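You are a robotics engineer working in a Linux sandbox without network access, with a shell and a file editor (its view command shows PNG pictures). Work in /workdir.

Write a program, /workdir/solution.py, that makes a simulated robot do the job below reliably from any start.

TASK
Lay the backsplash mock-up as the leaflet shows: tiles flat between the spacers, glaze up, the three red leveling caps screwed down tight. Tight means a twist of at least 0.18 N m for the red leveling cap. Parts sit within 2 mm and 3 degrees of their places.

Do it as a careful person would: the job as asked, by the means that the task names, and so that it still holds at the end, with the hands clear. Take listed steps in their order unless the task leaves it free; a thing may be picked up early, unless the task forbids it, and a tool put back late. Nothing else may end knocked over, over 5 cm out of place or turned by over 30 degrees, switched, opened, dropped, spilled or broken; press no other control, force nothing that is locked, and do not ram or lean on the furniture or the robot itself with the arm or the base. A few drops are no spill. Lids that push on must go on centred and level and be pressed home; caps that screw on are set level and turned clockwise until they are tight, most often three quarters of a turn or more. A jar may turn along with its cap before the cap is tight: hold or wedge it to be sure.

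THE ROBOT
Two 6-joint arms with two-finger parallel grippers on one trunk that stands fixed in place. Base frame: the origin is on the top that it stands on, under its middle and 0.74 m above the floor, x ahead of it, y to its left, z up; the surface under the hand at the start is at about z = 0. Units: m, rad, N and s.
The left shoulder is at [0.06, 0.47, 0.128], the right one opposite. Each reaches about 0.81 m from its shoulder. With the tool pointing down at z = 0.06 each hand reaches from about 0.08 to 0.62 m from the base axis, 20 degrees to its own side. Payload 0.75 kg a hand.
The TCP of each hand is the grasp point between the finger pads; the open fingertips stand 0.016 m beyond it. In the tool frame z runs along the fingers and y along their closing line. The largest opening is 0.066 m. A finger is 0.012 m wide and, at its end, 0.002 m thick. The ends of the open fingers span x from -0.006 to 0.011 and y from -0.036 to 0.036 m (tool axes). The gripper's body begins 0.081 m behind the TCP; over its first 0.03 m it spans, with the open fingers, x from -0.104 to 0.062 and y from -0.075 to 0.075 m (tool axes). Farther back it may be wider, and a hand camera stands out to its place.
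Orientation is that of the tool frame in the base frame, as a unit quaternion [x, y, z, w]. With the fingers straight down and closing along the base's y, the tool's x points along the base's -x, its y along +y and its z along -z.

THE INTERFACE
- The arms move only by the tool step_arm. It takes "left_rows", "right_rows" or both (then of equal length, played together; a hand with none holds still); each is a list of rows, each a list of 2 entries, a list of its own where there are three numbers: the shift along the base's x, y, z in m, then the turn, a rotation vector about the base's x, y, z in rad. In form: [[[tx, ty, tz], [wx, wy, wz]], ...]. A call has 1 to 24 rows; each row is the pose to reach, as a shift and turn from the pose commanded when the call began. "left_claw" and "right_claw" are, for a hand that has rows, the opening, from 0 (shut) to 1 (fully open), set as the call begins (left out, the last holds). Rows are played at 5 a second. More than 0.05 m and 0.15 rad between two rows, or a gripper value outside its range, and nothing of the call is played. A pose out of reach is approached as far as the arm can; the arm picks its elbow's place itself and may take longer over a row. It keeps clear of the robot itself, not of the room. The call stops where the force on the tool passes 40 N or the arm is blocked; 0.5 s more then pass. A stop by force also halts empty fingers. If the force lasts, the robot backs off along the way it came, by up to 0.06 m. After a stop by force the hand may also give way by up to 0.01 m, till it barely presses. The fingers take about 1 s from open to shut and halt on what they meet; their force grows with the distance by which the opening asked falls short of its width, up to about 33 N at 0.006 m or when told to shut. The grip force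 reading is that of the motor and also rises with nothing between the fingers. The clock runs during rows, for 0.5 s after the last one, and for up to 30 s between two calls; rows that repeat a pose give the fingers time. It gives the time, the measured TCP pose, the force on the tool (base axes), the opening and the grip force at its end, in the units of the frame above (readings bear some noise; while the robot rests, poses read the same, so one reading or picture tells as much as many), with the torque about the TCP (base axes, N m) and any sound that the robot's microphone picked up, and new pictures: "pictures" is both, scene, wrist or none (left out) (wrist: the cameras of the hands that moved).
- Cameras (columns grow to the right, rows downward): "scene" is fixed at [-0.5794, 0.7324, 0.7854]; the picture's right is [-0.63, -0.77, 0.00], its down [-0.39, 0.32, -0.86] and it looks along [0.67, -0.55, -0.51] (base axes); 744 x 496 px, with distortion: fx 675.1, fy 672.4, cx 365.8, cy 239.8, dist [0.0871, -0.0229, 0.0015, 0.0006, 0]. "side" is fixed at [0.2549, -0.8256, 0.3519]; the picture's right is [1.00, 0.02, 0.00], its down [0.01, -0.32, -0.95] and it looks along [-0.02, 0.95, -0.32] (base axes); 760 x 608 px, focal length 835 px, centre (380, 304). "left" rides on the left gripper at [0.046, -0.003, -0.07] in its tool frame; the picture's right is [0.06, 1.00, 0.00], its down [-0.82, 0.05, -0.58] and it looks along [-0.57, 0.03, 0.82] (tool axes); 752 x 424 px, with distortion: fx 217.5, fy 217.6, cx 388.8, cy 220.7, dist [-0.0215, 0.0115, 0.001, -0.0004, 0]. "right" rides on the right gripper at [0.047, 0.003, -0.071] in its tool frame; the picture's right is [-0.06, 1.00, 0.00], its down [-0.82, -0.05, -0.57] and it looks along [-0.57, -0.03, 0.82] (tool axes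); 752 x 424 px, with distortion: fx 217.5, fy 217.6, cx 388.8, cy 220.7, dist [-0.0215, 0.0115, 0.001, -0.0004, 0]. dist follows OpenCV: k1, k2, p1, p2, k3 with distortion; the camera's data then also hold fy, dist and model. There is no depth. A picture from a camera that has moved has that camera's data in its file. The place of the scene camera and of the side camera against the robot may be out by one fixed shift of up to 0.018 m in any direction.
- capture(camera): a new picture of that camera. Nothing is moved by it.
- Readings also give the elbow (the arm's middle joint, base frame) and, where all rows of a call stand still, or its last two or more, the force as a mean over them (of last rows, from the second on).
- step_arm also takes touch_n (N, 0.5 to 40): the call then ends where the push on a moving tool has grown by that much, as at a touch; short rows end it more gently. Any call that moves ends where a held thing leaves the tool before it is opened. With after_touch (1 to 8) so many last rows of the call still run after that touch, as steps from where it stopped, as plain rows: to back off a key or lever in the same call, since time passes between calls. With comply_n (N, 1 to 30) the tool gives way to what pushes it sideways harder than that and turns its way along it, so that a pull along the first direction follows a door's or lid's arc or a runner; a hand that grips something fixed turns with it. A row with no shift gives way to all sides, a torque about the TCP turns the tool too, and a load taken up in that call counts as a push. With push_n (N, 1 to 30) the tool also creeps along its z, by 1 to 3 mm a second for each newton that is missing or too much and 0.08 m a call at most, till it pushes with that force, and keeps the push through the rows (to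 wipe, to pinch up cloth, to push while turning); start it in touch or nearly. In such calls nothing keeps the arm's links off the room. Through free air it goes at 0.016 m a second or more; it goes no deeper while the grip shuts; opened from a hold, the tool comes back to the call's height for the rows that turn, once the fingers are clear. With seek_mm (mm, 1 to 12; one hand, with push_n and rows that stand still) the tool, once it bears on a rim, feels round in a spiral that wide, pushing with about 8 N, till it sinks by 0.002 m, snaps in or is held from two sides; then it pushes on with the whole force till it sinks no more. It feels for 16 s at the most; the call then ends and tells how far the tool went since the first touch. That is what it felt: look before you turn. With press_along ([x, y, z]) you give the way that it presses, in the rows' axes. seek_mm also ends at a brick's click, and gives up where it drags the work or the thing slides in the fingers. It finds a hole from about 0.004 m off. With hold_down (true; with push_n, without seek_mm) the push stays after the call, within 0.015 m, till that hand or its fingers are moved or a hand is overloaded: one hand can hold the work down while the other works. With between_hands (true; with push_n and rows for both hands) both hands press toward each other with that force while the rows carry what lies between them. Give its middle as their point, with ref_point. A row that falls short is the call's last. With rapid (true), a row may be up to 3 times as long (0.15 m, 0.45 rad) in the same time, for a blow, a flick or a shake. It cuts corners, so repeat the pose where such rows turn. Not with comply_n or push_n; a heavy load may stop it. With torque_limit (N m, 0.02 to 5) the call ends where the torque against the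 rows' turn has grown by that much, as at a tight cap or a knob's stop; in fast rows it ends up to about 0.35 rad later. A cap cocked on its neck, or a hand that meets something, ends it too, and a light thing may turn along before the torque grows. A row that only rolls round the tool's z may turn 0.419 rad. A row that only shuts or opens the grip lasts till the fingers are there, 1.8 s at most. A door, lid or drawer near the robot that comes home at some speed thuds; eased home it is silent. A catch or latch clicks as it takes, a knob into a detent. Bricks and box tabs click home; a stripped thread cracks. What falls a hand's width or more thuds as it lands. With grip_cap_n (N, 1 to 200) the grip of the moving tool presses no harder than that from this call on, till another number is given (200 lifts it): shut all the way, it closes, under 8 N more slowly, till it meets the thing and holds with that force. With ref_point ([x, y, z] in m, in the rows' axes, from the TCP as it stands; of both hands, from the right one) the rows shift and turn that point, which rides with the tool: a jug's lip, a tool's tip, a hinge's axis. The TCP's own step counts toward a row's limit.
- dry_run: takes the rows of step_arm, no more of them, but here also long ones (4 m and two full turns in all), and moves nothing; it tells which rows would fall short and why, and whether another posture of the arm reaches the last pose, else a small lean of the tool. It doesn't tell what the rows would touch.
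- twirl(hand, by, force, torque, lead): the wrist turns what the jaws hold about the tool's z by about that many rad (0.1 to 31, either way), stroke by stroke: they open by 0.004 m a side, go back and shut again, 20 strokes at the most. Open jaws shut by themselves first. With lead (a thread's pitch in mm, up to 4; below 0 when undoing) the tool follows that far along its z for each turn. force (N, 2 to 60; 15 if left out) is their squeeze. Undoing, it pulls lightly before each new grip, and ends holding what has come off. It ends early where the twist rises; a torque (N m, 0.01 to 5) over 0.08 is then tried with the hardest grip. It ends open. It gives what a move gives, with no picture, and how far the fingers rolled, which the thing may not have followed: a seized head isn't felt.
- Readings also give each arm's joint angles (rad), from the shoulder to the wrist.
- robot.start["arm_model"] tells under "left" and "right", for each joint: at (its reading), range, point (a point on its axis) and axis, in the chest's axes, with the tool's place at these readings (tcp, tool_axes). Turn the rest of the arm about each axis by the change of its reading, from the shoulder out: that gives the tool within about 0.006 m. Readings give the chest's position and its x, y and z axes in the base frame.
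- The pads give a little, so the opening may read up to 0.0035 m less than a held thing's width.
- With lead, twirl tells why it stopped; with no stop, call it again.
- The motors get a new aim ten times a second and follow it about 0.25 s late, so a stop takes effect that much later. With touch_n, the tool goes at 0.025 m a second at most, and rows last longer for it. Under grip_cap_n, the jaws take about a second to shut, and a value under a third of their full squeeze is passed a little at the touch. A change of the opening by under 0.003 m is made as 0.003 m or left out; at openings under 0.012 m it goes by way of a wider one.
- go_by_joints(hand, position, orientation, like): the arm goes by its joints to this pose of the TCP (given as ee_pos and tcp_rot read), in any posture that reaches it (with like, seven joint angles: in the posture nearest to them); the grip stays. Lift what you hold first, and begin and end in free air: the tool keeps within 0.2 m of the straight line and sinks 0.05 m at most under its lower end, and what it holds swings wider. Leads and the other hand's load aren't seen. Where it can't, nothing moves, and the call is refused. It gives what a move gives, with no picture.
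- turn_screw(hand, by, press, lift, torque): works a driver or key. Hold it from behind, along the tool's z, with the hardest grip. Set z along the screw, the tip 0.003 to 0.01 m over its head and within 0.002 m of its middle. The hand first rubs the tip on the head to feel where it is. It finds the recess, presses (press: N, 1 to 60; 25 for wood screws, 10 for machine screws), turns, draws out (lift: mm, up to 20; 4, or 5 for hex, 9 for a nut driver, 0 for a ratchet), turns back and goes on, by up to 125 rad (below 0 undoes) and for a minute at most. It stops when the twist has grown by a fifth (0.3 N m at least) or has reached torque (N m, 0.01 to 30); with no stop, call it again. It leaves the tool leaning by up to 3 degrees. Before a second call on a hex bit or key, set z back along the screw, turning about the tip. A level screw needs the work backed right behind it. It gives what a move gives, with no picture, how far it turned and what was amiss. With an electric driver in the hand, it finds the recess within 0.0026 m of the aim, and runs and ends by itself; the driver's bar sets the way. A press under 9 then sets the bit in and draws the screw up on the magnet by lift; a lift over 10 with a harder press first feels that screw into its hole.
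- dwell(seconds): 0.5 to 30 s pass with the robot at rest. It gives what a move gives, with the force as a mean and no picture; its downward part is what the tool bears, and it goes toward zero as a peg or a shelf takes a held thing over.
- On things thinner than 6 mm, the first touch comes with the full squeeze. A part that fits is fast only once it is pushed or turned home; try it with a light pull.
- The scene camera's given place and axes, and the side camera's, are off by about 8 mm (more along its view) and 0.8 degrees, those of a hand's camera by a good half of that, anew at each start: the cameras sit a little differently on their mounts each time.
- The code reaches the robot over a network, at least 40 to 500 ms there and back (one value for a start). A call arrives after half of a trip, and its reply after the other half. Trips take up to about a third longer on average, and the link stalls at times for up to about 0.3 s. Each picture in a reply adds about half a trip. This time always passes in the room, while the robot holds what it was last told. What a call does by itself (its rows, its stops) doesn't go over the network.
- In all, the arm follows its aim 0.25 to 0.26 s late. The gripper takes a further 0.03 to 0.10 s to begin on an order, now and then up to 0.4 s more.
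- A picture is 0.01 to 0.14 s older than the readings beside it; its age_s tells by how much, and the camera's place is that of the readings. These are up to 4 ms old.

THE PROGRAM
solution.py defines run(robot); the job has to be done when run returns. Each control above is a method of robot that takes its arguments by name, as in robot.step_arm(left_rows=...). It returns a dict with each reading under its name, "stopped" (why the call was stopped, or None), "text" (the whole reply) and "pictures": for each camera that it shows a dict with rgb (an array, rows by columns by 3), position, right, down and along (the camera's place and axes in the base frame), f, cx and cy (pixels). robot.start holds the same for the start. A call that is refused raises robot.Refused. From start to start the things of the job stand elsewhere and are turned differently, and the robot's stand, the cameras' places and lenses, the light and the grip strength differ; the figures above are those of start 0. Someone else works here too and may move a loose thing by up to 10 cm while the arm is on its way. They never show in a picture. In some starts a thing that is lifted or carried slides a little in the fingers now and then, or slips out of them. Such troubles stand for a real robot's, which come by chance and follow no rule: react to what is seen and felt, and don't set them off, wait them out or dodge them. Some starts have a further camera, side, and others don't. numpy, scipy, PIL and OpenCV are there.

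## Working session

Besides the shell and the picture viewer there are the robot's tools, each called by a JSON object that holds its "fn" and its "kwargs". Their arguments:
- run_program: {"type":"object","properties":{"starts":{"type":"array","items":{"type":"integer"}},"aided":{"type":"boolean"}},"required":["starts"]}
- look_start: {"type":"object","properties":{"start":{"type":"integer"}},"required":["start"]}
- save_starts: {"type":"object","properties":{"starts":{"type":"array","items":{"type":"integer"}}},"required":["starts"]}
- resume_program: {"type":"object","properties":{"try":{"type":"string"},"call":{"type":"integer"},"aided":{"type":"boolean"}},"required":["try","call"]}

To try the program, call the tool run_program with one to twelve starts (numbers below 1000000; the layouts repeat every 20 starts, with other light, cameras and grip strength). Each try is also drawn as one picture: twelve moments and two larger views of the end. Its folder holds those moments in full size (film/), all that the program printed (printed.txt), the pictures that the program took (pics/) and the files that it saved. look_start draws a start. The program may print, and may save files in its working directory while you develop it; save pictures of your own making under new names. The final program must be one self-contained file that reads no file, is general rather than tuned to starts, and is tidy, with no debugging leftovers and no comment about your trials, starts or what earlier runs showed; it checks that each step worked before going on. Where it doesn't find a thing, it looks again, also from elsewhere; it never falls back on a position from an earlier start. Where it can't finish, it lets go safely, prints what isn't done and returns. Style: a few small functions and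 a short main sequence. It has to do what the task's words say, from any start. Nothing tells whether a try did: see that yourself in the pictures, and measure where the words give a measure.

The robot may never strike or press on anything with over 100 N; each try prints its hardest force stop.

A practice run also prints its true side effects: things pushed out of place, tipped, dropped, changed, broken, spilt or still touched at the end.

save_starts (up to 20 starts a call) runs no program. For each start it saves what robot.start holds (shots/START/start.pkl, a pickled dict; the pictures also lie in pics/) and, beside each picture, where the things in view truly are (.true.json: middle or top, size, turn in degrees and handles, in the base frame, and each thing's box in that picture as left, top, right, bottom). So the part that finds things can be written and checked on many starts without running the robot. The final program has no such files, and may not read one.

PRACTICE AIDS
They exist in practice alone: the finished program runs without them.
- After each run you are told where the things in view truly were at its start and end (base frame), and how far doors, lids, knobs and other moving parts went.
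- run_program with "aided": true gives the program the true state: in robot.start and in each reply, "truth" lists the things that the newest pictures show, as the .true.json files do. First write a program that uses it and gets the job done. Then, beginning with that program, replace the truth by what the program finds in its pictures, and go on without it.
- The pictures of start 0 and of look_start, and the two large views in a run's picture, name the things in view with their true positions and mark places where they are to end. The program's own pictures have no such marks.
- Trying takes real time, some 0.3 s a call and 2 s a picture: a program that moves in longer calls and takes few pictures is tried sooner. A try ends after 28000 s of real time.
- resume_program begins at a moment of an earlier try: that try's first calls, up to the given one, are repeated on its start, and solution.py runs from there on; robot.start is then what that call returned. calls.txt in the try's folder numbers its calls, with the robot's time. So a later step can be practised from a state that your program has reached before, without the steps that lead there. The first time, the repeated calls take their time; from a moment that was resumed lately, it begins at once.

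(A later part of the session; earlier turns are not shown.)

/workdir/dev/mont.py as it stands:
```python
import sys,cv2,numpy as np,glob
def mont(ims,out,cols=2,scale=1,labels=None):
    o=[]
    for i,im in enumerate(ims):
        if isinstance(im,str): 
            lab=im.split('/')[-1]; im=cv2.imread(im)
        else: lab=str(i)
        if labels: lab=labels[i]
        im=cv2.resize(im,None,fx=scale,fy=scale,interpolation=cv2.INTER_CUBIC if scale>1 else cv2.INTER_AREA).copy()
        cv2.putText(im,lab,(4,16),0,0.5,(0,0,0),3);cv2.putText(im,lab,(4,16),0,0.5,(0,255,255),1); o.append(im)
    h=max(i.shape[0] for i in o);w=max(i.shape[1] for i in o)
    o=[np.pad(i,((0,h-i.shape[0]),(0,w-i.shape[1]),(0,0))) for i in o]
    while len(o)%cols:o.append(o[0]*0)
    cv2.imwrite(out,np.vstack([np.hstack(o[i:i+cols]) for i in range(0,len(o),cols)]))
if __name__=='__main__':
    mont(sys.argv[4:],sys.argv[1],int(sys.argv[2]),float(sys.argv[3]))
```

```bash
cd /workdir && cat dev/p3.py
```

```text
# ---------------------------------------------------------------- choosing grips and places

Load = namedtuple("Load", "kind hold origin")
CARRY_Z = 88


def grip_on(kind):
    """The tool's pose in a part's frame. Long tiles are held off their middle, clear of the straps."""
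    along, depth = (0, 16) if kind is CAP else (3.7, 7) if kind is HALF else (-22, 7)
    return flat(along, 0, TIP - depth) @ DOWN


def turns_of(kind):
    """The turns that leave a part looking the same."""
    count = 12 if kind is CAP else 4 if kind is HALF else 2
    return [flat(yaw=2 * np.pi * i / count) for i in range(count)]


def top_points(kind, frame, step=4):
    points = grid(*(np.linspace(-size / 2, size / 2, size // step + 1) for size in (kind.length, kind.width)), [0])
    return moved(frame, points[norm(points, axis=1) < 14] if kind is CAP else points)


def obstacles(board, laid, others=()):
    """Points on the tops of the straps, of the laid parts and of other things, in the base frame."""
    straps = [(x + dx, y, STRAP_TOP) for x, y in STRAPS for dx in (-4.5, 0, 4.5)]
    parts = [(kind, board @ frame) for kind, frame in laid] + list(others)
    return np.vstack([moved(board, straps)] + [top_points(kind, frame) for kind, frame in parts])


def clearance(tool, opening, points):
    """How far the fingers stay from those of the points that are above their tips."""
    x, y, z = moved(inv(tool), points).T
    up = TIP - z
    beside = np.maximum(-1 - 0.38 * up - x, x - 8.5 - 0.2 * up)
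    outside = abs(y) - opening / 2 - 2.5 - 0.45 * up
    return np.min(np.maximum(beside, outside)[up > -0.5], initial=99)


def awkwardness(hand, tool, opening=FULL_OPENING, points=np.zeros((0, 3))):
    """A cost for a tool pose; from 100 on the hand cannot use it."""
    stretch, roll = hand.stretch(above(tool, 25)), abs(hand.roll(tool))
    room = clearance(tool, opening, points)
    housing = moved(tool, [(-104, 75, -90), (-104, -75, -90)])[:, 0].max()
    return (100 * (stretch > FULL_STRETCH) + 100 * (roll > 160 * DEG) + 100 * (room < 1)
            + max(0, stretch - 500) / 5 + roll + 3 * np.clip(8 - room, 0, 8) + np.clip(housing - 470, 0, 80) / 3)


def best_turn(hand, kind, frame, opening=FULL_OPENING, points=np.zeros((0, 3))):
    """The turn of a part that suits the hand best, and its cost."""
    costs = [awkwardness(hand, frame @ turn @ grip_on(kind), opening, points) for turn in turns_of(kind)]
    return turns_of(kind)[int(np.argmin(costs))], min(costs)


def resting_height(kind, spot, laid):
    """The height at which a part lies level and steady at a spot of the field, or None."""
    points = moved(spot, grid(*(np.arange(-size / 2 - 3, size / 2 + 3.1, 1.5) for size in (kind.length, kind.width)), [0]))
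    supports = [(box, RIM) for box in SPACERS + TRIM] + [((x, y, 10, 7), 99) for x, y in STRAPS]
    supports += [((*frame[:2, 3], other.length / 2, other.width / 2), frame[2, 3]) for other, frame in laid]
    heights = np.max([height * (abs(points[:, :2] - box[:2]) <= box[2:]).all(1) for box, height in supports], 0)
    local = moved(inv(spot), points)[:, :2]
    under = (abs(local) < (kind.length / 2 - 3, kind.width / 2 - 3)).all(1)
    if kind is CAP:
        under = norm(local, axis=1) < 16
    bearing = local[under & (heights == heights.max())].astype(np.float32)
    steady = len(bearing) > 2 and cv2.pointPolygonTest(cv2.convexHull(bearing), (0, 0), True) > 8
    return heights.max() if steady and heights.max() <= WHITE.height else None


def relay_spot(hands, kind, laid):
    """A place on the board, in its frame, where one hand can leave a part for the other."""
    points = [obstacles(hand.board, laid) for hand in hands]
    spots = [flat(x, y, 10 + kind.height, yaw) for x, y, yaw in grid(range(-96, 97, 8), range(-64, 65, 8), (0, np.pi / 2))]
    spots.sort(key=lambda spot: max(hand.stretch(hand.board @ spot @ DOWN) for hand in hands))
    for spot in spots[:500]:
        height = resting_height(kind, spot, laid)
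        if height is not None:
            spot[2, 3] = height + kind.height
            if all(best_turn(hand, kind, hand.board @ spot, FULL_OPENING + 6, tops)[1] < 100 for hand, tops in zip(hands, points)):
                return spot
    raise Trouble(f"there is no place to pass the {kind.name} from hand to hand")


# ---------------------------------------------------------------- finding things

def has_colour(view, kind, frame):
    """Whether the face of a part at this pose has the part's colour."""
    points = top_points(kind, frame @ np.diag([0.8, 0.8, 1, 1]))
    colours, free = view.sample(view.pixels(moved(inv(view.camera), points))[None])
    if free.mean() < 0.5:
        return False
    red, green, blue = colours[free > 0].T
    if kind is CAP:
        return np.mean(red > 1.4 * green) > 0.5
    if kind is WHITE:
        return np.mean(green > 1.15 * red) < 0.15 and np.percentile(blue, 75) > np.median(view.rgb[view.free > 0][:, 2]) + 10
    return np.mean(green > 1.15 * red) > 0.3


def parts_in(view, kind, around, heights, known):
    """The parts of a kind that a picture shows, apart from the known ones."""
    found = []
    for z in heights:
        rough = search_caps(view, around, z + kind.height) if kind is CAP else search_tiles(view, kind, around, z + kind.height)
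        for guess in rough[:8]:
            if len(distinct(known + found + [guess], 12)) > len(distinct(known + found, 12)):
                result = fit_part(view, kind, guess, spread(1.5, 3, 4, 6))
                if result.share > 0.8 and result.hits > 30 and has_colour(view, kind, result.frame):
                    found.append(result.frame)
    return distinct(found)


def find_board(hand, laid):
    """Look for the board from above it, from one place after another."""
    hand.rise(140)
    side = np.sign(hand.shoulder[1])
    for x, y, z, yaw in ((260, 20, 230, 0), (310, 50, 220, 0), (200, 0, 240, 0), (300, 90, 230, -1.3)):
        hand.travel(flat(x, side * y, z, side * yaw) @ DOWN, 48)
        if hand.mount is hand.nominal_mount and not hand.calibrate():
            continue
        view = hand.look()
        rough = search_board(view, (320, 0))
        fits = [fit_board(view, guess, laid, hand.carried(), spread(4, 3, 8, 12))
                for guess in (rough, rough @ flat(0, 2 * OUTLINE[1], 0, np.pi))]
        worse, best = sorted(fits, key=lambda result: result.hits)
        if best.share > 0.55 and best.hits > max(250, 1.08 * worse.hits):
            return hand.note_board(view, best.frame)
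    raise Trouble("the board is not to be seen")


def find_part(hands, kind, laid, board_first):
    """Look for a loose part: the hand that found it, its pose, and the things seen near it."""
    home, away = hands if kind.length > HALF.length else hands[::-1]
    carrier = [(home, x, y) for x, y in ((280, 295), (350, 260), (210, 330), (300, 400))]
    board = [(hand, 270, 60) for hand in (home, away)]
    for hand, x, y in (board + carrier if board_first else carrier + board) + [(away, 280, 280)]:
        make_way(hands, hand)
        around = (x + 50, y * np.sign(hand.shoulder[1]))
        hand.rise(140)
        hand.travel(flat(x, around[1], 230) @ DOWN, 48)
        view = hand.look()
        known = [hand.board @ frame for _, frame in laid]
        heights = (BED_Z + 6, 10) if y < 100 else (14, BED_Z + 6)
        found = parts_in(view, kind, around, heights[:1], known) or parts_in(view, kind, around, heights[1:], known)
        found = [frame for frame in found if best_turn(hand, kind, frame)[1] < 100]
        if y < 100 and board_first:
            found = [frame for frame in found if abs(frame[1, 3]) < 220]
        if found:
            frame = min(found, key=lambda frame: abs(frame[1, 3]))
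            others = [(other, near) for other in (HALF, CAP) if kind in (HALF, CAP)
                      for near in parts_in(view, other, around, heights[:1], known + [frame])]
            return hand, frame, others + [(kind, near) for near in found if near is not frame]
    raise Trouble(f"no loose {kind.name} is to be seen")


def make_way(hands, worker):
    for hand in hands:
        if hand is not worker and abs(hand.pose[1, 3]) < 280:
            hand.park()


def check_hold(hand, view):
    """Measure how the part sits in the fingers."""
    kind, hold, origin = hand.load
    if not (20 if kind is CAP else 44) < hand.opening < (31 if kind is CAP else 51):
        raise Trouble(f"the {kind.name} is not in the fingers")
    result = fit_part(view, kind, hand.pose @ hold, np.array([2 * DEG, 3 * DEG, 1.5 * DEG, 2, 0.7, 1.5]), lifted=True)
    if result.share < 0.4:
        raise Trouble(f"the {kind.name} has slipped in the fingers")
    hand.load = Load(kind, inv(hand.pose) @ result.frame, origin)
    say('hold', six(inv(hand.load.hold @ grip_on(kind))), hand.opening)


def check_board(hand, view, laid, others):
    """Measure the board's pose again; tells whether it still is about where it was."""
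    for doubt in (spread(1.5, 1.5, 4, 4), spread(2, 3, 10, 5)):
        result = fit_board(view, hand.board, laid, others, doubt)
        if result.share > 0.5 and result.hits > 80:
            hand.note_board(view, result.frame)
            return True
    return False


# ---------------------------------------------------------------- handling parts

def pick(hand, kind, frame, laid, others=()):
    """Take a part off its place and lift it."""
    turn, cost = best_turn(hand, kind, frame, FULL_OPENING, obstacles(hand.board, laid, others))
    say('pick', hand.side, kind.name, cost)
    frame = frame @ turn
    for height, doubt in ((70, spread(2, 2, 6, 4)), (22, spread(1.5, 1.5, 2, 2))):
        hand.reach(frame @ flat(z=height) @ grip_on(kind), 2 if height < 50 else 4)
        if kind is CAP and height > 50:
            hand.renew_aim()
        view = hand.look()
        result = fit_part(view, kind, frame, doubt)
        if result.share < 0.55 or not has_colour(view, kind, result.frame):
            raise Trouble(f"the {kind.name} is not where it was seen")
        frame = result.frame
    hand.settle(frame @ flat(z=10) @ grip_on(kind), 2)
    miss = hand.settle(frame @ grip_on(kind))
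    say('miss', miss, gap(frame @ grip_on(kind), hand.pose)[:3])
    if miss > 3:
        raise Trouble(f"the fingers do not get down beside the {kind.name}")
    hold = inv(hand.pose) @ frame
    hold[1, 3] = 0
    hand.load = Load(kind, hold, frame)
    hand.jaws(0)
    hand.rise(hand.pose[2, 3] + 14)
    check_hold(hand, hand.look())
    hand.rise(CARRY_Z + kind.height + grip_on(kind)[2, 3])


def tool_for(hand, place):
    """The tool pose that puts the held part at a place given in the board's frame."""
    return hand.board @ place @ inv(hand.load.hold)


def held_place(hand):
    """Where the held part is, in the board's frame."""
    return inv(hand.board) @ hand.pose @ hand.load.hold


def hover(hand, place, low, laid):
    """Bring the held part over a place and down till its bottom is so low over the bed, looking twice."""
    for bottom in (CARRY_Z - BED_Z, low):
        raised = above(place, bottom + hand.load.kind.height - place[2, 3])
        hand.reach(tool_for(hand, raised), 2 if bottom == low else 4, 30)
        view = hand.look()
        check_hold(hand, view)
        if not check_board(hand, view, laid, hand.carried()):
            raise Trouble("the board is not where it was")


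def lower(hand, place, within=1.0, tries=6):
    """Bring the held part to a place, which has to be free."""
    miss = hand.settle(tool_for(hand, place), within, tries)
    say('lower', miss, six(held_place(hand)))
    if miss > 4:
        raise Trouble(f"the {hand.load.kind.name} does not get down to its place")


def release(hand, lift=35):
    hand.jaws(min(FULL_OPENING, hand.opening + 8))
    hand.load = None
    hand.rise(hand.pose[2, 3] + lift)


def pass_on(hands, giver, laid):
    """Leave the held part on the board and take it up with the other hand."""
    kind, taker = giver.load.kind, hands[giver is hands[0]]
    spot = relay_spot(hands, kind, laid)
    say('relay', six(spot))
    place = spot @ best_turn(giver, kind, giver.board @ spot, FULL_OPENING, obstacles(giver.board, laid))[0]
    hover(giver, place, spot[2, 3] - kind.height + 12, laid)
    lower(giver, above(place, 0.7))
    release(giver)
    giver.jaws(FULL_OPENING)
    giver.park()
    turn = best_turn(taker, kind, taker.board @ spot, FULL_OPENING, obstacles(taker.board, laid))[0]
    taker.reach(above(taker.board @ spot @ turn @ grip_on(kind), 75), 4)
    check_board(taker, taker.look(), laid, [(kind, taker.board @ spot)])
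    pick(taker, kind, taker.board @ spot, laid)
    return taker


def misfit(hand, kind, slot, laid):
    """Look how a part lies against its slot: a pose in the slot's frame."""
    view = hand.look()
    if not check_board(hand, view, laid, [(kind, hand.board @ slot)]):
        raise Trouble("the board is not where it was")
    doubt = spread(1, 1, 1, 4) if kind is CAP else spread(4, 1.5, 1.5, 2)
    best = max((fit_part(view, kind, hand.board @ above(slot, up), doubt) for up in (0, 4)), key=lambda result: result.hits)
    truth_on_board(view, kind.name[-4:])
    if best.share < 0.5:
        raise Trouble(f"the {kind.name} is not at its place")
    say('misfit', six(inv(hand.board @ slot) @ best.frame))
    return inv(hand.board @ slot) @ best.frame


# ---------------------------------------------------------------- laying tiles

def landing(kind, slot):
    """Where a tile is let go: off its slot to the open sides, so that it can be drawn home against the spacers."""
    x, y = slot[:2, 3]
    off = (3 * np.sign(x), 3 * np.sign(y)) if kind is WHITE else (7 * np.sign(x), -2.5) if kind is HALF else (0, 0)
    return flat(*off, RIM + (1 if y > 0 else 3.5)) @ slot


def thread_between_straps(hand, place, laid):
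    """The accent tile barely fits between its straps: lower it askew beside one, straighten it and slide it in."""
    askew = flat(5, -2.1, 0, 6 * DEG) @ place
    hover(hand, askew, STRAP_TOP + 7, laid)
    lower(hand, above(askew, STRAP_TOP + 4), 0.9)
    lower(hand, above(askew, 26), 1.5, 2)
    for straighter in (flat(4.5, -0.7, 26, 2 * DEG), flat(4.5, 0.4, 26, -0.6 * DEG)):
        hand.nudge(gap(tool_for(hand, straighter @ place), hand.pose))
        say('thread', six(held_place(hand)))
    for attempt in range(3):
        slide = np.r_[hand.board[:3, :3] @ ((0.3, 0, 18) - held_place(hand)[:3, 3] * (1, 0, 1)), 0, 0, 0]
        hand.nudge(slide, pace=4)
        say('slid', six(held_place(hand)))
        if held_place(hand)[0, 3] < 2.3 or attempt == 2:
            return
        hand.nudge(np.r_[0.7 * hand.board[:3, 1], 0, 0, -0.4 * DEG] - slide)
        say('back', six(held_place(hand)))


def draw_home(hand, kind, slot, turn, error):
    """Press the shut fingertips on a tile that lies off its slot, and drag it in, one way after the other."""
    off = error[:2, 3] + 25 * error[2, :2]
    skew = wrap(yaw_of(error), np.pi / 2) * (kind.length - kind.width)
    end = np.sign(skew * off[1]) * (abs(skew) > 1.5)
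    off[1] += end * skew
    way = -np.sign(off) * (abs(off) > 0.6)
    spot = way * ((4, 3) if kind is HALF else (12, 2)) + off
    if end:
        spot[0] = 28 * end
    press = hand.board @ flat(*spot, RIM) @ slot @ turn @ flat(3.7, 0, TIP) @ DOWN
    hand.jaws(0)
    hand.settle(above(press, 10), 2.5)
    hand.settle(above(press, 1), 1.5, 2)
    hand.play(np.zeros((6, 6)), push_n=3)
    for axis in ((0, 1) if kind is WHITE and not end else (1, 0)):
        if way[axis]:
            unguided = kind is ACCENT and axis == 0 and end
            far = abs(off[axis]) + (5 if unguided else 11)
            stations = np.r_[np.linspace(0, far, 8)[1:], far, far, far - 3, far - 6]
            hand.play([np.r_[hand.board[:3, axis] * way[axis] * length, 0, 0, 0] for length in stations], push_n=3)
            say('dragged', moved(inv(hand.board @ slot), moved(hand.pose, (3.7, 0, TIP))), 'from', spot)
    hand.rise(hand.pose[2, 3] + 30)


def is_seated(kind, error):
    highest = error[2, 3] + abs(error[2, :2]) @ (kind.length / 2, kind.width / 2)
    return highest < 3.2 and abs(error[:2, 3]).max() < 1.6


def lay_tile(hand, slot, laid):
    kind = hand.load.kind
    place = landing(kind, slot)
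    turn = best_turn(hand, kind, hand.board @ place, 56, obstacles(hand.board, []))[0]
    if kind is ACCENT:
        thread_between_straps(hand, slot @ turn, laid)
    else:
        hover(hand, place @ turn, STRAP_TOP + 6 if slot[1, 3] <= 0 else 20, laid)
        lower(hand, above(place @ turn, 8), 1.5)
        lower(hand, place @ turn)
    error = flat(*(inv(slot) @ held_place(hand))[:2, 3])
    release(hand, 22)
    for attempt in range(7):
        if attempt or kind is not ACCENT:
            draw_home(hand, kind, slot, turn, error)
        hand.jaws(FULL_OPENING)
        hand.reach(above(hand.board @ slot @ turn @ grip_on(kind), 45), 5)
        error = misfit(hand, kind, slot, laid)
        if is_seated(kind, error):
            return
    raise Trouble(f"the {kind.name} does not settle between its spacers")


# ---------------------------------------------------------------- screwing caps on

STROKE = 150 * DEG
LEAD = 3.0
THREAD_START = 9.0
TIGHT = 0.33


def tighten(hand):
    """Twist the cap on in small steps; tells the highest steady twist that it bore."""
    highest = 0
    for _ in range(16):
        hand.spin(np.clip((TIGHT + 0.04 - hand.twist) / 3, 0.02, 0.09), 0.04)
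        highest = max(highest, hand.twist)
        say('twist %.2f' % hand.twist, hand.opening, 'roll %.1f' % (hand.roll(hand.pose) / DEG))
        if highest >= TIGHT:
            break
    return highest


def screw_cap(hand, slot, laid):
    """Set the cap on its strap and turn it down, stroke by stroke, till it is tight on the tiles."""
    place = slot @ flat(yaw=STROKE - hand.roll(hand.board @ slot @ grip_on(CAP)))
    hover(hand, place, STRAP_TOP + 8, laid)
    lower(hand, above(place, STRAP_TOP + 3 - WHITE.height), 0.9)
    hand.nudge(gap(tool_for(hand, above(place, THREAD_START + 1)), hand.pose))
    height, twist, resists = THREAD_START, 0, False
    for _ in range(12):
        if resists and height < 2.5:
            twist = max(twist, tighten(hand))
        else:
            push = {"push_n": 3} if height > THREAD_START - 1 else {}
            resists = hand.spin(2 * STROKE, 0.25 if height > 4 else 0.12, LEAD, torque_limit=0.22, **push)
        say('turned', six(inv(hand.board @ slot) @ hand.pose @ inv(grip_on(CAP))), 'twist %.2f' % hand.twist, hand.opening)
        hand.jaws(FULL_OPENING)
        hand.load = None
        if twist >= TIGHT:
            break
        hand.spin(hand.roll(hand.pose) - STROKE, 0.4)
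        height = misfit(hand, CAP, slot, laid)[2, 3]
        hand.settle(hand.board @ above(place, height) @ grip_on(CAP))
        hand.jaws(0)
    hand.rise(hand.pose[2, 3] + 40)
    if twist < TIGHT - 0.08 or misfit(hand, CAP, slot, laid)[2, 3] > 2.5:
        raise Trouble("the leveling cap does not get tight")


# ---------------------------------------------------------------- the job

STEPS = [[(WHITE, flat(x, 51, 10)) for x in (-51, 51)],
         [(ACCENT, flat(0, 0, 10))],
         [(HALF, flat(x, 0, 10)) for x in (-76.5, 76.5)],
         [(WHITE, flat(x, -51, 10)) for x in (-51, 51)],
         [(CAP, flat(x, y, 10 + CAP.height)) for x, y in STRAPS]]


def effort(hand, kind, slot):
    """How far a hand has to stretch to bring a part to a slot."""
    turn = best_turn(hand, kind, hand.board @ slot)[0]
    return hand.stretch(above(hand.board @ slot @ turn @ grip_on(kind), 30))


def put_back(hand):
    """Return a held part to where it was taken, and get the hand clear."""
    if hand.load and hand.opening > 10:
        origin = hand.load.origin @ inv(hand.load.hold)
        hand.rise(CARRY_Z + hand.load.kind.height + 10)
        hand.reach(above(origin, 70), 4, 30)
        hand.settle(above(origin, 10), 2)
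        hand.settle(above(origin, 1), 1.5, 3)
        release(hand)
    hand.load = None
    hand.rise(110)
    hand.jaws(FULL_OPENING)


def install(hands, kind, slot, laid):
    """Fetch a part and fit it at its slot; tells whether that worked."""
    for attempt in range(4):
        try:
            hand, frame, others = find_part(hands, kind, laid, attempt > 0)
            pick(hand, kind, frame, laid, others)
            if effort(hand, kind, slot) > max(EASY_STRETCH, min(effort(each, kind, slot) for each in hands)):
                hand = pass_on(hands, hand, laid)
            (screw_cap if kind is CAP else lay_tile)(hand, slot, laid)
            laid.append((kind, slot))
            return True
        except Trouble as trouble:
            say("TROUBLE", trouble)
            for hand in hands:
                put_back(hand)
    return False


def run(robot):
    hands, laid = [Hand(robot, "left"), Hand(robot, "right")], []
    for hand in hands[::-1]:
        make_way(hands, hand)
        find_board(hand, laid)
    for step in STEPS:
        source = hands[step[0][0].length <= HALF.length]
        for kind, slot in sorted(step, key=lambda item: -effort(source, *item)):
            say('=====', kind.name, slot[:2, 3], np.array([effort(hand, kind, slot) for hand in hands]))
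            if not install(hands, kind, slot, laid):
                print("not done")
                return
    for hand in hands:
        hand.park()
```

```bash
cd /workdir && cat dev/dbg.py dev/res.py dev/lg.py; ls runs | tail -5
```

```text
# ======== dev logging (not part of the final file)
import pickle, os, time
np.set_printoptions(suppress=True, linewidth=200, precision=1, floatmode='fixed')
os.makedirs('dbg', exist_ok=True)
_N = [0]; _LOG = []; _T = [0]
_F = open('say.txt', 'w')
def say(*a): print('[%.0f]' % _T[0], *a, flush=True, file=_F)
def six(T): return np.r_[T[:3, 3], np.degrees(turn_of(T @ flat(yaw=-yaw_of(T))))[:2], np.degrees(yaw_of(T))]
_look, _update, _fb, _fp = Hand.look, Hand.update, fit_board, fit_part
def _u(self, state):
    _T[0] = state['t']; _update(self, state)
    if state.get('stopped'): say('STOP', self.side, state['stopped'])
    t = state.get('text', '')
    for w in ('thud', 'click', 'crack', 'sound', 'heard'):
        if w in t: say('SOUND', t[max(0, t.find(w) - 60):t.find(w) + 80].replace('\n', ' | ')); break
Hand.update = _u
class _Cap:
    def __init__(s, robot): s.r = robot; s.last = None; s.calls = 0
    def __getattr__(s, k):
        a = getattr(s.r, k)
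        if not callable(a): return a
        def f(*x, **y):
            s.calls += 1; s.last = a(*x, **y); return s.last
        return f
def _l(self):
    v = _look(self); _N[0] += 1; v.n = _N[0]; r = self.robot.last; p = dict(r['pictures'][self.side])
    v.im = cv2.resize((v.rgb[:, :, ::-1] * (0.7 + 0.3 * v.free[..., None])).clip(0, 255).astype(np.uint8), None, fx=1.5, fy=1.5, interpolation=cv2.INTER_CUBIC)
    cv2.imwrite('dbg/%03d.jpg' % v.n, v.im); p['rgb'] = cv2.imencode('.png', p['rgb'])[1]
    v.truth = r.get('truth')
    v.log = dict(n=v.n, side=self.side, pic=p, reading=self.reading, pose=self.pose, mount=self.mount, opening=self.opening, truth=v.truth, fits=[], call=self.robot.calls, t=_T[0]); _LOG.append(v.log)
    return v
Hand.look = _l
def _draw(v, T, e, col):
    for u in v.pixels(moved(inv(v.camera) @ T, e[:, :3])):
        cv2.circle(v.im, tuple(np.round(((u + .5) * 1.5 - .5) * 16).astype(int)), 12, col, -1, cv2.LINE_AA, 4)
    cv2.imwrite('dbg/%03d.jpg' % v.n, v.im)
def fit_board(view, guess, laid, others, doubt):
    r = _fb(view, guess, laid, others, doubt); view.log['fits'].append(('board', view.camera, guess, [(k.name, f) for k, f in laid], [(k.name, f) for k, f in others], doubt, tuple(r)))
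    _draw(view, r.frame, board_edges(moved(inv(r.frame), view.camera[:3, 3])), (0, 0, 255))
    say(' #%d c%d board' % (view.n, view.log['call']), six(r.frame), 'd', six(inv(guess) @ r.frame), 'h%d %.2f' % (r.hits, r.share)); return r
def fit_part(view, kind, guess, doubt, others=(), lifted=False):
    r = _fp(view, kind, guess, doubt, others, lifted); view.log['fits'].append((kind.name, view.camera, guess, [(k.name, f) for k, f in others], doubt, lifted, tuple(r)))
    if r.share > .5 or len(view.log['fits']) < 2:
        _draw(view, r.frame, part_edges(kind, moved(inv(r.frame), view.camera[:3, 3]), lifted), (255, 0, 0) if kind is not CAP else (255, 255, 0))
        say(' #%d c%d' % (view.n, view.log['call']), kind.name, six(r.frame), 'd', six(inv(guess) @ r.frame), 'h%d %.2f' % (r.hits, r.share))
    return r
def truth_on_board(view, only=''):
    if not view.truth: return
    th = view.truth['things'] if isinstance(view.truth, dict) else view.truth
    b = [t for t in th if 'backer' in t['name']]
    if not b: return
    B = flat(*np.array(b[0]["centre"][:2]) * 1000, 30, b[0]['yaw'] * DEG) @ flat(0, 4.75)
    for t in th:
        if 'tile' in t['name'][-4:] or 'cap' in t['name']:
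            p = moved(inv(B), np.array(t['centre']) * 1000)
            if abs(p[0]) < 140 and abs(p[1]) < 110 and only in t['name']: say('   truth', t['name'], p, wrap((t['yaw'] - b[0]['yaw']) * DEG) / DEG // .1 / 10, t.get('tilt'), t.get('foot_top_z'), 'board', b[0]['centre'], b[0]['yaw'])
_inst = install; _SNAP = {}
def install(hands, kind, slot, laid):
    r = hands[0].robot
    _SNAP[r.calls] = dict(laid=[(k.name, f) for k, f in laid], hands=[{k: v for k, v in h.__dict__.items() if k not in ('robot', 'state', 'load')} for h in hands])
    pickle.dump(_SNAP, open('snap.pkl', 'wb')); say('SNAP', r.calls)
    return _inst(hands, kind, slot, laid)
_run = run
def run(robot):
    t0 = time.time()
    try: _run(_Cap(robot))
    finally:
        pickle.dump(_LOG, open('log.pkl', 'wb')); say('real', round(time.time() - t0), 'cpu', round(time.process_time()))

# ======== dev resume helper
def rebuild(robot, run_dir, call):
    log = [e for e in pickle.load(open('/workdir/runs/%s/log.pkl' % run_dir, 'rb')) if e['call'] <= call]
    n = int(run_dir.split('start')[1]) % 20
    now = robot.start
    robot.start = pickle.load(open('/workdir/shots/%d/start.pkl' % n, 'rb'))
    hands = [Hand(robot, 'left'), Hand(robot, 'right')]
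    robot.calls = call
    for h in hands:
        mine = [e for e in log if e['side'] == h.side]; e = mine[-1]
        h.mount = e['mount']; h.update(now); h.aim = h.reading[:3, :3]
        h.lean = moved(flat(yaw=-h.bearing(e['reading'])), turn_of(e['pose'] @ inv(e['reading']))); h.drop = (e['reading'] - e['pose'])[2, 3]
        b = [f for e in mine for f in e['fits'] if f[0] == 'board' and f[-1][2] > .55][-1]
        h.board = levelled(b[-1][0]); h.board[2, 3] = BED_Z
    return hands
import sys,pickle,importlib.util,cv2,numpy as np
src=open('/workdir/dev/p1.py').read()+open('/workdir/dev/p2.py').read()+open('/workdir/dev/p3.py').read()
exec(compile(src,'sol','exec'))
sys.path.insert(0,'/workdir/dev')
from mont import mont
np.set_printoptions(suppress=True, linewidth=200, precision=1, floatmode='fixed')
def say(*a): pass
def six(T): return np.r_[T[:3, 3], np.degrees(turn_of(T @ flat(yaw=-yaw_of(T))))[:2], np.degrees(yaw_of(T))]
KINDS={k.name:k for k in (WHITE,ACCENT,HALF,CAP)}
def load(run): return {e['n']:e for e in pickle.load(open('/workdir/runs/%s/log.pkl'%run,'rb'))}
def view_of(e):
    p=dict(e['pic']);p['rgb']=cv2.imdecode(p['rgb'],1);v=View(p,e['pose']@e['mount']);v.hide_fingers(e['mount'],e['opening']);v.raw=p['rgb'];return v
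def zoom(v,centre,items=(),half=45,sc=7):
    c=v.pixels(moved(inv(v.camera),centre)).round().astype(int)
    im=cv2.copyMakeBorder(v.raw[:,:,::-1],200,200,200,200,0)[c[1]-half+200:c[1]+half+200,c[0]-half+200:c[0]+half+200]
    im=cv2.resize(im,None,fx=sc,fy=sc,interpolation=cv2.INTER_CUBIC)
    for pts,col in items:
        for u in v.pixels(moved(inv(v.camera),pts)):
            cv2.circle(im,tuple(np.round(((u-c+half+.5)*sc-.5)*16).astype(int)),20,col,-1,cv2.LINE_AA,4)
    return im
def circle(T,r,z,n=40):
    a=np.arange(n)*2*np.pi/n;return moved(T,np.c_[r*np.cos(a),r*np.sin(a),z+0*a])
def things(e):
    t=e['truth'];return t['things'] if isinstance(t,dict) else t
010_start0
011_start0
012_start0
013_start0
014_start17
```

{"fn": "run_program", "kwargs": {"starts": [0,1,2,4], "aided": true}}

```text
start 0: the program ran to its end; ended at 417 s after 298 calls; force stops 0; side effects: none; picture: runs/015_start0/film.png
truly, at the start (base frame, m): tile backer board middle [0.29, 0.007, 0.032], turned -94.0 degrees; white field tile middle [0.226, 0.373, 0.021], turned -92.0 degrees; white field tile middle [0.222, 0.241, 0.021], turned -92.0 degrees; white field tile middle [0.303, 0.238, 0.021], turned -92.0 degrees; white field tile middle [0.39, 0.367, 0.021], turned -92.0 degrees; green accent tile middle [0.308, 0.37, 0.021], turned -92.0 degrees; green half tile middle [0.337, -0.251, 0.021], turned 140.0 degrees; green half tile middle [0.341, -0.326, 0.021], turned -96.0 degrees; red leveling cap middle [0.269, -0.203, 0.026], turned -96.0 degrees; red leveling cap middle [0.261, -0.274, 0.026], turned -96.0 degrees; red leveling cap middle [0.253, -0.346, 0.026], turned -96.0 degrees; black accent tile middle [0.385, 0.235, 0.021],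 turned -92.0 degrees; small tile carrier middle [0.306, -0.279, 0.008], turned -96.0 degrees; wide tile carrier middle [0.306, 0.304, 0.008], turned -92.0 degrees; tile leaflet middle [0.56, -0.038, 0.133], turned -86.0 degrees; orange crew t-shirt middle [0.507, -0.418, 0.044], its own corners (two of the hem, then the upper outer ends) [[0.413, -0.425, 0.003], [0.517, -0.399, 0.002], [0.426, -0.546, 0.012], [0.438, -0.358, 0.001]], the middle of its top edge [0.617, -0.449, 0.005], 12% lying open
truly, at the end (base frame, m): tile backer board middle [0.291, 0.01, 0.032], turned -92.0 degrees; white field tile middle [0.226, 0.373, 0.021], turned -92.0 degrees; white field tile middle [0.222, 0.241, 0.021], turned -92.0 degrees; white field tile middle [0.345, -0.048, 0.038], turned -92.0 degrees; white field tile middle [0.39, 0.367, 0.021], turned -92.0 degrees; green accent tile middle [0.308, 0.37, 0.021], turned -92.0 degrees; green half tile middle [0.337, -0.251, 0.021], turned 140.0 degrees; green half tile middle [0.341, -0.326, 0.021], turned -96.0 degrees; red leveling cap middle [0.269, -0.203, 0.026], turned -96.0 degrees; red leveling cap middle [0.261, -0.274, 0.026], turned -96.0 degrees; red leveling cap middle [0.253, -0.346, 0.026], turned -96.0 degrees; tile leaflet middle [0.56, -0.038, 0.133], turned -86.0 degrees; small tile carrier middle [0.306, -0.279, 0.008], turned -96.0 degrees; black accent tile middle [0.385, 0.235, 0.021], turned -92.0 degrees; orange crew t-shirt middle [0.507, -0.418, 0.044], its own corners (two of the hem, then the upper outer ends) [[0.413, -0.425, 0.003], [0.517, -0.399, 0.002], [0.426, -0.546, 0.012], [0.438, -0.358, 0.001]], the middle of its top edge [0.617, -0.449, 0.005], 12% lying open; wide tile carrier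 middle [0.306, 0.304, 0.008], turned -92.0 degrees
not done

start 1: the program ran to its end; ended at 285 s after 205 calls; force stops 0; side effects: none; picture: runs/015_start1/film.png
truly, at the start (base frame, m): tile backer board middle [0.329, 0.011, 0.032], turned -93.0 degrees; white field tile middle [0.268, 0.366, 0.021], turned -90.0 degrees; white field tile middle [0.268, 0.234, 0.021], turned -90.0 degrees; white field tile middle [0.35, 0.234, 0.021], turned -90.0 degrees; white field tile middle [0.432, 0.366, 0.021], turned -90.0 degrees; green accent tile middle [0.35, 0.366, 0.021], turned -90.0 degrees; green half tile middle [0.374, -0.253, 0.021], turned -97.0 degrees; green half tile middle [0.364, -0.339, 0.021], turned -97.0 degrees; red leveling cap middle [0.293, -0.215, 0.026], turned -97.0 degrees; red leveling cap middle [0.284, -0.286, 0.026], turned -97.0 degrees; red leveling cap middle [0.276, -0.357, 0.026], turned -97.0 degrees; black accent tile middle [0.432, 0.234, 0.021], turned -90.0 degrees; wide tile carrier middle [0.35, 0.3, 0.008], turned -90.0 degrees; tile leaflet middle [0.583, 0.024, 0.133], turned -90.0 degrees; small tile carrier middle [0.329, -0.291, 0.008], turned -97.0 degrees; orange crew t-shirt middle [0.557, -0.418, 0.044], its own corners (two of the hem, then the upper outer ends) [[0.463, -0.425, 0.003], [0.567, -0.399, 0.002], [0.476, -0.546, 0.012], [0.488, -0.358, 0.001]], the middle of its top edge [0.667, -0.449, 0.005], 12% lying open
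truly, at the end (base frame, m): tile backer board middle [0.329, 0.011, 0.032], turned -93.0 degrees; white field tile middle [0.268, 0.366, 0.021], turned -90.0 degrees; white field tile middle [0.268, 0.234, 0.021], turned -90.0 degrees; white field tile middle [0.269, -0.002, 0.04], turned -92.0 degrees; white field tile middle [0.432, 0.366, 0.021], turned -90.0 degrees; green accent tile middle [0.35, 0.366, 0.021], turned -90.0 degrees; green half tile middle [0.374, -0.253, 0.021], turned -97.0 degrees; green half tile middle [0.364, -0.339, 0.021], turned -97.0 degrees; red leveling cap middle [0.293, -0.215, 0.026], turned -97.0 degrees; red leveling cap middle [0.284, -0.286, 0.026], turned -97.0 degrees; red leveling cap middle [0.276, -0.357, 0.026], turned -97.0 degrees; wide tile carrier middle [0.35, 0.3, 0.008], turned -90.0 degrees; black accent tile middle [0.432, 0.234, 0.021], turned -90.0 degrees; tile leaflet middle [0.583, 0.024, 0.133], turned -90.0 degrees; small tile carrier middle [0.329, -0.291, 0.008], turned -97.0 degrees
not done

start 2: the program ran to its end; ended at 867 s after 665 calls; force stops 0; side effects: none; picture: runs/015_start2/film.png
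truly, at the start (base frame, m): tile backer board middle [0.317, -0.005, 0.032], turned 176.0 degrees; white field tile middle [0.277, 0.362, 0.021], turned -91.0 degrees; white field tile middle [0.275, 0.23, 0.021], turned -91.0 degrees; white field tile middle [0.357, 0.229, 0.021], turned -91.0 degrees; white field tile middle [0.441, 0.361, 0.021], turned -91.0 degrees; green accent tile middle [0.359, 0.361, 0.021], turned -91.0 degrees; green half tile middle [0.376, -0.229, 0.021], turned -86.0 degrees; green half tile middle [0.382, -0.315, 0.021], turned -86.0 degrees; red leveling cap middle [0.289, -0.206, 0.026], turned -86.0 degrees; red leveling cap middle [0.294, -0.278, 0.026], turned -86.0 degrees; red leveling cap middle [0.28, -0.364, 0.026], turned 78.0 degrees; small tile carrier middle [0.339, -0.275, 0.008], turned -86.0 degrees; black accent tile middle [0.439, 0.229, 0.021], turned -91.0 degrees; orange crew t-shirt middle [0.557, -0.418, 0.044], its own corners (two of the hem, then the upper outer ends) [[0.463, -0.425, 0.003], [0.567, -0.399, 0.002], [0.476, -0.546, 0.012], [0.488, -0.358, 0.001]], the middle of its top edge [0.667, -0.449, 0.005], 12% lying open; wide tile carrier middle [0.358, 0.295, 0.008], turned -91.0 degrees; tile leaflet middle [0.609, 0.056, 0.133], turned -88.0 degrees
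truly, at the end (base frame, m): tile backer board middle [0.312, 0.007, 0.032], turned 179.0 degrees; white field tile middle [0.272, 0.365, 0.021], turned -93.0 degrees; white field tile middle [0.362, -0.05, 0.035], turned -1.0 degrees; white field tile middle [0.26, -0.048, 0.035], turned -1.0 degrees; white field tile middle [0.441, 0.36, 0.021], turned -91.0 degrees; green accent tile middle [0.312, 0.002, 0.035], turned -1.0 degrees; green half tile middle [0.235, 0.003, 0.035], turned -91.0 degrees; green half tile middle [0.39, 0.05, 0.043], turned 93.0 degrees; red leveling cap middle [0.289, -0.206, 0.026], turned -86.0 degrees; red leveling cap middle [0.294, -0.278, 0.026], turned -86.0 degrees; red leveling cap middle [0.28, -0.364, 0.026], turned 78.0 degrees; wide tile carrier middle [0.359, 0.295, 0.008], turned -91.0 degrees; small tile carrier middle [0.339, -0.275, 0.008], turned -86.0 degrees; black accent tile middle [0.44, 0.228, 0.021], turned -91.0 degrees; orange crew t-shirt middle [0.557, -0.418, 0.044], its own corners (two of the hem, then the upper outer ends) [[0.463, -0.425, 0.003], [0.567, -0.399, 0.002], [0.476, -0.546, 0.012], [0.488, -0.358, 0.001]], the middle of its top edge [0.667, -0.449, 0.005], 12% lying open
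not done

start 4: the program ran to its end; ended at 597 s after 396 calls; force stops 0; side effects: none; picture: runs/015_start4/film.png
truly, at the start (base frame, m): tile backer board middle [0.31, 0.003, 0.032], turned -89.0 degrees; white field tile middle [0.274, 0.369, 0.021], turned -88.0 degrees; white field tile middle [0.277, 0.237, 0.021], turned -88.0 degrees; white field tile middle [0.359, 0.239, 0.021], turned -88.0 degrees; white field tile middle [0.437, 0.373, 0.021], turned -88.0 degrees; green accent tile middle [0.355, 0.371, 0.021], turned -88.0 degrees; green half tile middle [0.4, -0.236, 0.021], turned -113.0 degrees; green half tile middle [0.38, -0.323, 0.021], turned -90.0 degrees; red leveling cap middle [0.277, -0.212, 0.026], turned -153.0 degrees; red leveling cap middle [0.302, -0.292, 0.026], turned -47.0 degrees; red leveling cap middle [0.295, -0.352, 0.026], turned -90.0 degrees; black accent tile middle [0.441, 0.241, 0.021], turned -88.0 degrees; small tile carrier middle [0.34, -0.28, 0.008], turned -90.0 degrees; wide tile carrier middle [0.357, 0.305, 0.008], turned -88.0 degrees; tile leaflet middle [0.601, 0.049, 0.133], turned -91.0 degrees; orange crew t-shirt middle [0.557, -0.418, 0.044], its own corners (two of the hem, then the upper outer ends) [[0.463, -0.425, 0.003], [0.567, -0.399, 0.002], [0.476, -0.546, 0.012], [0.488, -0.358, 0.001]], the middle of its top edge [0.667, -0.449, 0.005], 12% lying open
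truly, at the end (base frame, m): tile backer board middle [0.31, 0.003, 0.032], turned -89.0 degrees; white field tile middle [0.272, 0.367, 0.021], turned -89.0 degrees; white field tile middle [0.366, -0.047, 0.035], turned -89.0 degrees; white field tile middle [0.365, 0.055, 0.035], turned -89.0 degrees; white field tile middle [0.437, 0.373, 0.021], turned -88.0 degrees; green accent tile middle [0.315, 0.003, 0.035], turned -89.0 degrees; green half tile middle [0.314, 0.079, 0.035], turned 1.0 degrees; green half tile middle [0.315, -0.073, 0.035], turned -89.0 degrees; red leveling cap middle [0.277, -0.212, 0.026], turned -153.0 degrees; red leveling cap middle [0.302, -0.292, 0.026], turned -47.0 degrees; red leveling cap middle [0.295, -0.352, 0.026], turned -90.0 degrees; small tile carrier middle [0.34, -0.28, 0.008], turned -90.0 degrees; black accent tile middle [0.441, 0.241, 0.021], turned -88.0 degrees; tile leaflet middle [0.601, 0.049, 0.133], turned -91.0 degrees; wide tile carrier middle [0.357, 0.305, 0.008], turned -88.0 degrees; orange crew t-shirt middle [0.557, -0.418, 0.044], its own corners (two of the hem, then the upper outer ends) [[0.463, -0.425, 0.003], [0.567, -0.399, 0.002], [0.476, -0.546, 0.012], [0.488, -0.358, 0.001]], the middle of its top edge [0.667, -0.449, 0.005], 12% lying open
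not done
```

```bash
cd /workdir/runs; cut -c1-170 015_start0/say.txt | head -90
```

```text
[7]  #1 c7 board [304.6  18.5  31.0   0.7  -2.9 -94.5] d [ 1.5  0.7  1.0  2.8  0.9 -1.5] h608 0.86
[7]  #1 c7 board [294.9  19.2  30.4   0.8  -3.1  85.5] d [-1.3 -0.5  0.4 -3.0 -0.9 -1.5] h379 0.53
[16]  #2 c14 board [285.0  15.2  29.6  -0.1   3.1 -92.8] d [ 0.8  1.0 -0.4 -3.1 -0.2  0.2] h674 0.88
[16]  #2 c14 board [275.3  15.6  30.0  -0.1   2.9  87.2] d [-0.8 -0.9 -0.0  2.9  0.2  0.2] h427 0.56
[16] ===== white tile [51.0 51.0] [583.4 518.0]
[16] SNAP 14
[20]  #3 c16 white tile [301.8 241.8  24.9   0.2   0.2  89.0] d [-1.4 -0.5  0.9  0.2 -0.1  4.0] h192 1.00
[20]  #3 c16 white tile [220.0 243.2  24.7  -0.0  -0.0  89.1] d [ 0.8  1.0  0.7 -0.0  0.0  4.1] h192 1.00
[20]  #3 c16 white tile [222.1 374.7  25.2   0.8  -0.2  89.1] d [-0.1  0.4  1.2 -0.2 -0.8  4.1] h192 1.00
[20]  #3 c16 white tile [386.3 372.1  24.0   1.2  -0.2  90.0] d [  7.2   4.8  -0.0  -0.6  -1.1 -20.0] h156 1.00
[20] pick left white tile 0.8822209976188571
[26]  #4 c19 white tile [303.2 241.3  24.9  -1.7  -0.2 -89.9] d [ 0.5  1.4 -0.0  0.4 -1.9  1.0] h192 1.00
[29]  #5 c23 white tile [303.4 240.1  24.9  -0.1  -0.3 -89.6] d [1.2 0.3 0.0 0.1 1.6 0.3] h192 1.00
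[34] miss 0.48232913563390234 [ 0.0 -0.2 -0.5]
[37]  #6 c31 white tile [300.4 242.3  37.0   0.3  -0.0 -89.4] d [-1.3  0.2 -0.1  0.4  0.3  0.1] h179 0.98
[37] hold [-1.0 -0.1 -0.4  0.2 -0.4  0.3] 47.1
[42]  #7 c34 white tile [350.7 -43.1  99.9  -0.8  -1.2 -92.8] d [ 0.1  0.0 -0.3  0.1 -0.1  0.0] h155 0.84
[42] hold [-0.9 -0.1 -0.8  0.3 -0.3  0.3] 47.1
[42]  #7 c34 board [295.5  10.8  30.6  -0.1  -0.0 -92.8] d [ 4.5  0.2  0.6  0.0 -0.1  0.0] h269 0.87
[46]  #8 c38 white tile [346.0 -48.4  59.5  -0.0   0.4 -92.9] d [-0.0  0.0  0.0 -0.1  0.1 -0.1] h148 0.81
[46] hold [-0.9 -0.2 -0.7  0.2 -0.4  0.2] 47.1
[46]  #8 c38 board [295.1  10.4  30.4  -0.1   0.1 -92.5] d [ 0.5 -0.3  0.4 -0.1 -0.1  0.3] h175 0.72
[50] lower 0.7632423387098513 [53.7 54.6 23.3  0.2 -0.1  0.4]
[52] lower 0.6795632333531386 [54.7 53.7 15.7  0.1 -0.2 -0.1]
[64] dragged [-15.2  -0.8   7.8] from [-8.3  0.7]
[67] dragged [-15.9  -7.4   4.9] from [-8.3  0.7]
[72]  #9 c56 board [295.6  11.0  29.7  -0.2  -0.1 -92.7] d [-0.6  0.4 -0.3  0.1 -0.2 -0.2] h292 0.75
[72]  #9 c56 white tile [344.4 -44.6  42.0  -3.7   0.5 -91.9] d [ 2.5  0.6  2.0 -0.4 -3.7  0.8] h183 0.95
[72]  #9 c56 white tile [344.4 -44.5  42.3  -3.5   0.6 -91.9] d [ 2.4  0.5 -1.7 -0.4 -3.5  0.8] h183 0.95
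[72]    truth white field tile [53.2 52.1  8.0] 0.9 3 [0.03, 0.045] board [0.29, 0.007, 0.032] -94.0
[72] misfit [ 2.5  0.6  2.0 -0.4 -3.7  0.8]
[84] dragged [-16.4  -0.1   6.5] from [-7.9  0.4]
[91]  #10 c69 board [295.4  11.1  29.9   0.0   0.1 -92.7] d [ 0.1  0.0 -0.1 -0.1  0.0  0.0] h314 0.79
[91]  #10 c69 white tile [344.5 -44.7  42.1  -3.6   0.5 -91.8] d [ 2.4  0.6  2.1 -0.4 -3.6  0.8] h185 0.96
[91]  #10 c69 white tile [344.5 -44.7  42.3  -3.4   0.7 -91.9] d [ 2.4  0.6 -1.7 -0.5 -3.4  0.8] h185 0.96
[91]    truth white field tile [53.2 52.1  8.0] 2.0 3 [0.03, 0.045] board [0.29, 0.007, 0.032] -94.0
[91] misfit [ 2.4  0.6  2.1 -0.4 -3.6  0.8]
[103] dragged [-16.2   0.1   6.5] from [-8.0  0.4]
[109]  #11 c81 board [295.3  11.1  30.1   0.0  -0.1 -92.6] d [-0.1 -0.2  0.1  0.1  0.0  0.0] h308 0.79
[109]  #11 c81 white tile [344.3 -44.7  42.0  -3.6   0.4 -91.8] d [ 2.5  0.6  2.0 -0.3 -3.6  0.8] h184 0.96
[109]  #11 c81 white tile [344.3 -44.6  42.2  -3.4   0.5 -91.8] d [ 2.5  0.6 -1.8 -0.4 -3.5  0.8] h183 0.95
[109]    truth white field tile [53.2 52.1  8.0] 2.0 3 [0.03, 0.045] board [0.29, 0.007, 0.032] -94.0
[109] misfit [ 2.5  0.6  2.0 -0.3 -3.6  0.8]
[121] dragged [-16.7   0.6   5.5] from [-7.9  0.4]
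[125]  #12 c92 board [295.5  10.8  30.0   0.0   0.0 -92.6] d [ 0.4  0.3  0.0 -0.0  0.0 -0.0] h295 0.77
[125]  #12 c92 white tile [344.6 -45.0  42.1  -3.7   0.5 -91.7] d [ 2.4  0.6  2.1 -0.3 -3.7  0.9] h178 0.93
[125]  #12 c92 white tile [344.6 -44.9  42.4  -3.4   0.4 -91.7] d [ 2.3  0.5 -1.6 -0.3 -3.4  1.0] h172 0.90
[125]    truth white field tile [53.2 52.1  8.0] 2.0 3 [0.03, 0.045] board [0.29, 0.007, 0.032] -94.0
[125] misfit [ 2.4  0.6  2.1 -0.3 -3.7  0.9]
[137] dragged [-15.6  -0.7   6.2] from [-8.0  0.4]
[142]  #13 c103 board [295.1  10.8  29.9  -0.0   0.0 -92.7] d [-0.1 -0.5 -0.1 -0.0 -0.0 -0.0] h294 0.77
[142]  #13 c103 white tile [344.2 -45.0  42.0  -3.8   0.6 -91.8] d [ 2.5  0.6  2.0 -0.4 -3.8  0.9] h180 0.94
[142]  #13 c103 white tile [344.2 -43.6  42.3  -5.0   0.8 -92.0] d [ 1.1  0.6 -1.7 -0.6 -5.1  0.7] h178 0.93
[142]    truth white field tile [53.2 52.1  8.0] 2.0 3 [0.03, 0.045] board [0.29, 0.007, 0.032] -94.0
[142] misfit [ 2.5  0.6  2.0 -0.4 -3.8  0.9]
[153] dragged [-16.7   1.3   6.5] from [-7.8  0.4]
[158]  #14 c113 board [295.3  11.1  29.9   0.0  -0.0 -92.7] d [-0.3  0.2 -0.1  0.0  0.0 -0.0] h294 0.76
[158]  #14 c113 white tile [344.4 -44.6  42.1  -3.7   0.2 -91.8] d [ 2.3  0.6  2.1 -0.1 -3.8  0.9] h178 0.93
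[158]  #14 c113 white tile [344.5 -43.2  42.5  -4.6   1.5 -91.9] d [ 1.0  0.7 -1.5 -1.3 -4.6  0.8] h179 0.93
[158]    truth white field tile [53.2 52.1  8.0] 2.0 3 [0.03, 0.045] board [0.29, 0.007, 0.032] -94.0
[158] misfit [ 1.0  0.7  2.5 -1.3 -4.6  0.8]
[170] dragged [-17.9   1.4   5.8] from [-9.0  0.1]
[175]  #15 c125 board [295.3  11.1  30.1   0.0  -0.1 -92.7] d [0.1 0.0 0.1 0.1 0.0 0.0] h303 0.78
[175]  #15 c125 white tile [344.4 -43.3  42.3  -5.0   0.4 -91.8] d [ 1.0  0.6  2.3 -0.1 -5.1  0.8] h180 0.94
[175]  #15 c125 white tile [344.4 -43.2  42.5  -4.9   0.4 -91.9] d [ 1.0  0.5 -1.5 -0.2 -4.9  0.8] h179 0.93
[175]    truth white field tile [53.2 52.1  8.0] 2.0 3 [0.03, 0.045] board [0.29, 0.007, 0.032] -94.0
[175] misfit [ 1.0  0.6  2.3 -0.1 -5.1  0.8]
[175] TROUBLE the white tile does not settle between its spacers
[184]  #16 c131 white tile [217.8 248.3  26.8   0.5   0.4  88.8] d [ 16.3   0.2 -19.2   0.4  -0.5  -1.2] h189 0.98
[184]  #16 c131 white tile [343.5 -40.2  42.1  -1.8   0.6  88.9] d [ 1.8 -3.5 -3.9  0.6  1.8 -1.1] h158 0.96
[184]  #16 c131 white tile [288.9 212.5  57.5   6.1   2.1   0.3] d [-3.1 -7.5 11.5  6.1  2.1  0.3] h175 0.92
[184]  #16 c131 white tile [440.5 117.0  47.4  -0.0   0.7  94.9] d [-1.7 -1.0  1.4  0.7 -0.1 -0.1] h122 0.65
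[184] pick left white tile 16.77366838538721
[191]  #17 c135 white tile [344.4 -44.8  42.2  -3.3   0.0 -91.5] d [ 4.6  0.9  0.0  0.6 -1.5 -0.5] h184 0.96
[193]  #18 c138 white tile [344.5 -44.9  42.3  -3.5   0.6 -91.4] d [ 0.1  0.1  0.0 -0.6 -0.2  0.2] h183 0.95
[198] miss 1.114008705397957 [0.2 0.2 1.1]
[200] TROUBLE the white tile is not in the fingers
[219]  #20 c157 white tile [217.8 248.2  26.9   0.5   0.2  88.8] d [ 16.2   0.2 -19.1   0.2  -0.5  -1.2] h190 0.99
[219]  #20 c157 white tile [344.3 -42.4  42.9  -1.9   0.8  88.7] d [ 1.6 -2.3 -3.1  0.8  1.9 -1.3] h169 1.00
[219]  #20 c157 white tile [ 289.3  213.0   56.9    6.4    2.2 -179.8] d [ 3.9  6.3 10.9 -6.2 -2.7  5.2] h177 0.92
[219]  #20 c157 white tile [441.3 117.0  46.9   0.1  -0.0  94.8] d [-1.8 -1.8  0.9 -0.0 -0.1 -0.2] h123 0.64
[219]  #20 c157 white tile [265.4  -4.1  52.1  -1.1   0.1  -3.8] d [ 3.4 -4.1  6.1 -1.1  0.1 -3.8] h97 0.51
[219] pick left white tile 16.880108538812813
[226]  #21 c161 white tile [345.5 -47.3  42.6  -3.3   0.4 -91.9] d [ 4.8  1.3 -0.4  0.4 -1.4 -0.6] h182 0.95
[228]  #22 c164 white tile [345.4 -47.6  42.7  -3.5   0.4 -91.5] d [ 0.3 -0.1  0.1 -0.0 -0.2  0.4] h177 0.92
[237] miss 0.8181905917253047 [-0.1 -0.1  0.8]
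[240]  #23 c175 white tile [347.0 -45.3  48.8  -4.8   3.1 -90.9] d [-3.0  0.2 -5.7 -2.6 -1.6  0.4] h127 0.68
[240] hold [-3.3 -0.7 -5.4 -2.3  1.3  0.4] 47.1
[243]  #24 c178 white tile [343.9 -44.3  92.8   0.5   2.4 -93.0] d [ 0.1  0.2 -0.4 -2.2 -0.0 -0.6] h151 0.81
[243] hold [-3.3 -1.7 -5.8 -4.5  1.4 -0.3] 47.1
```

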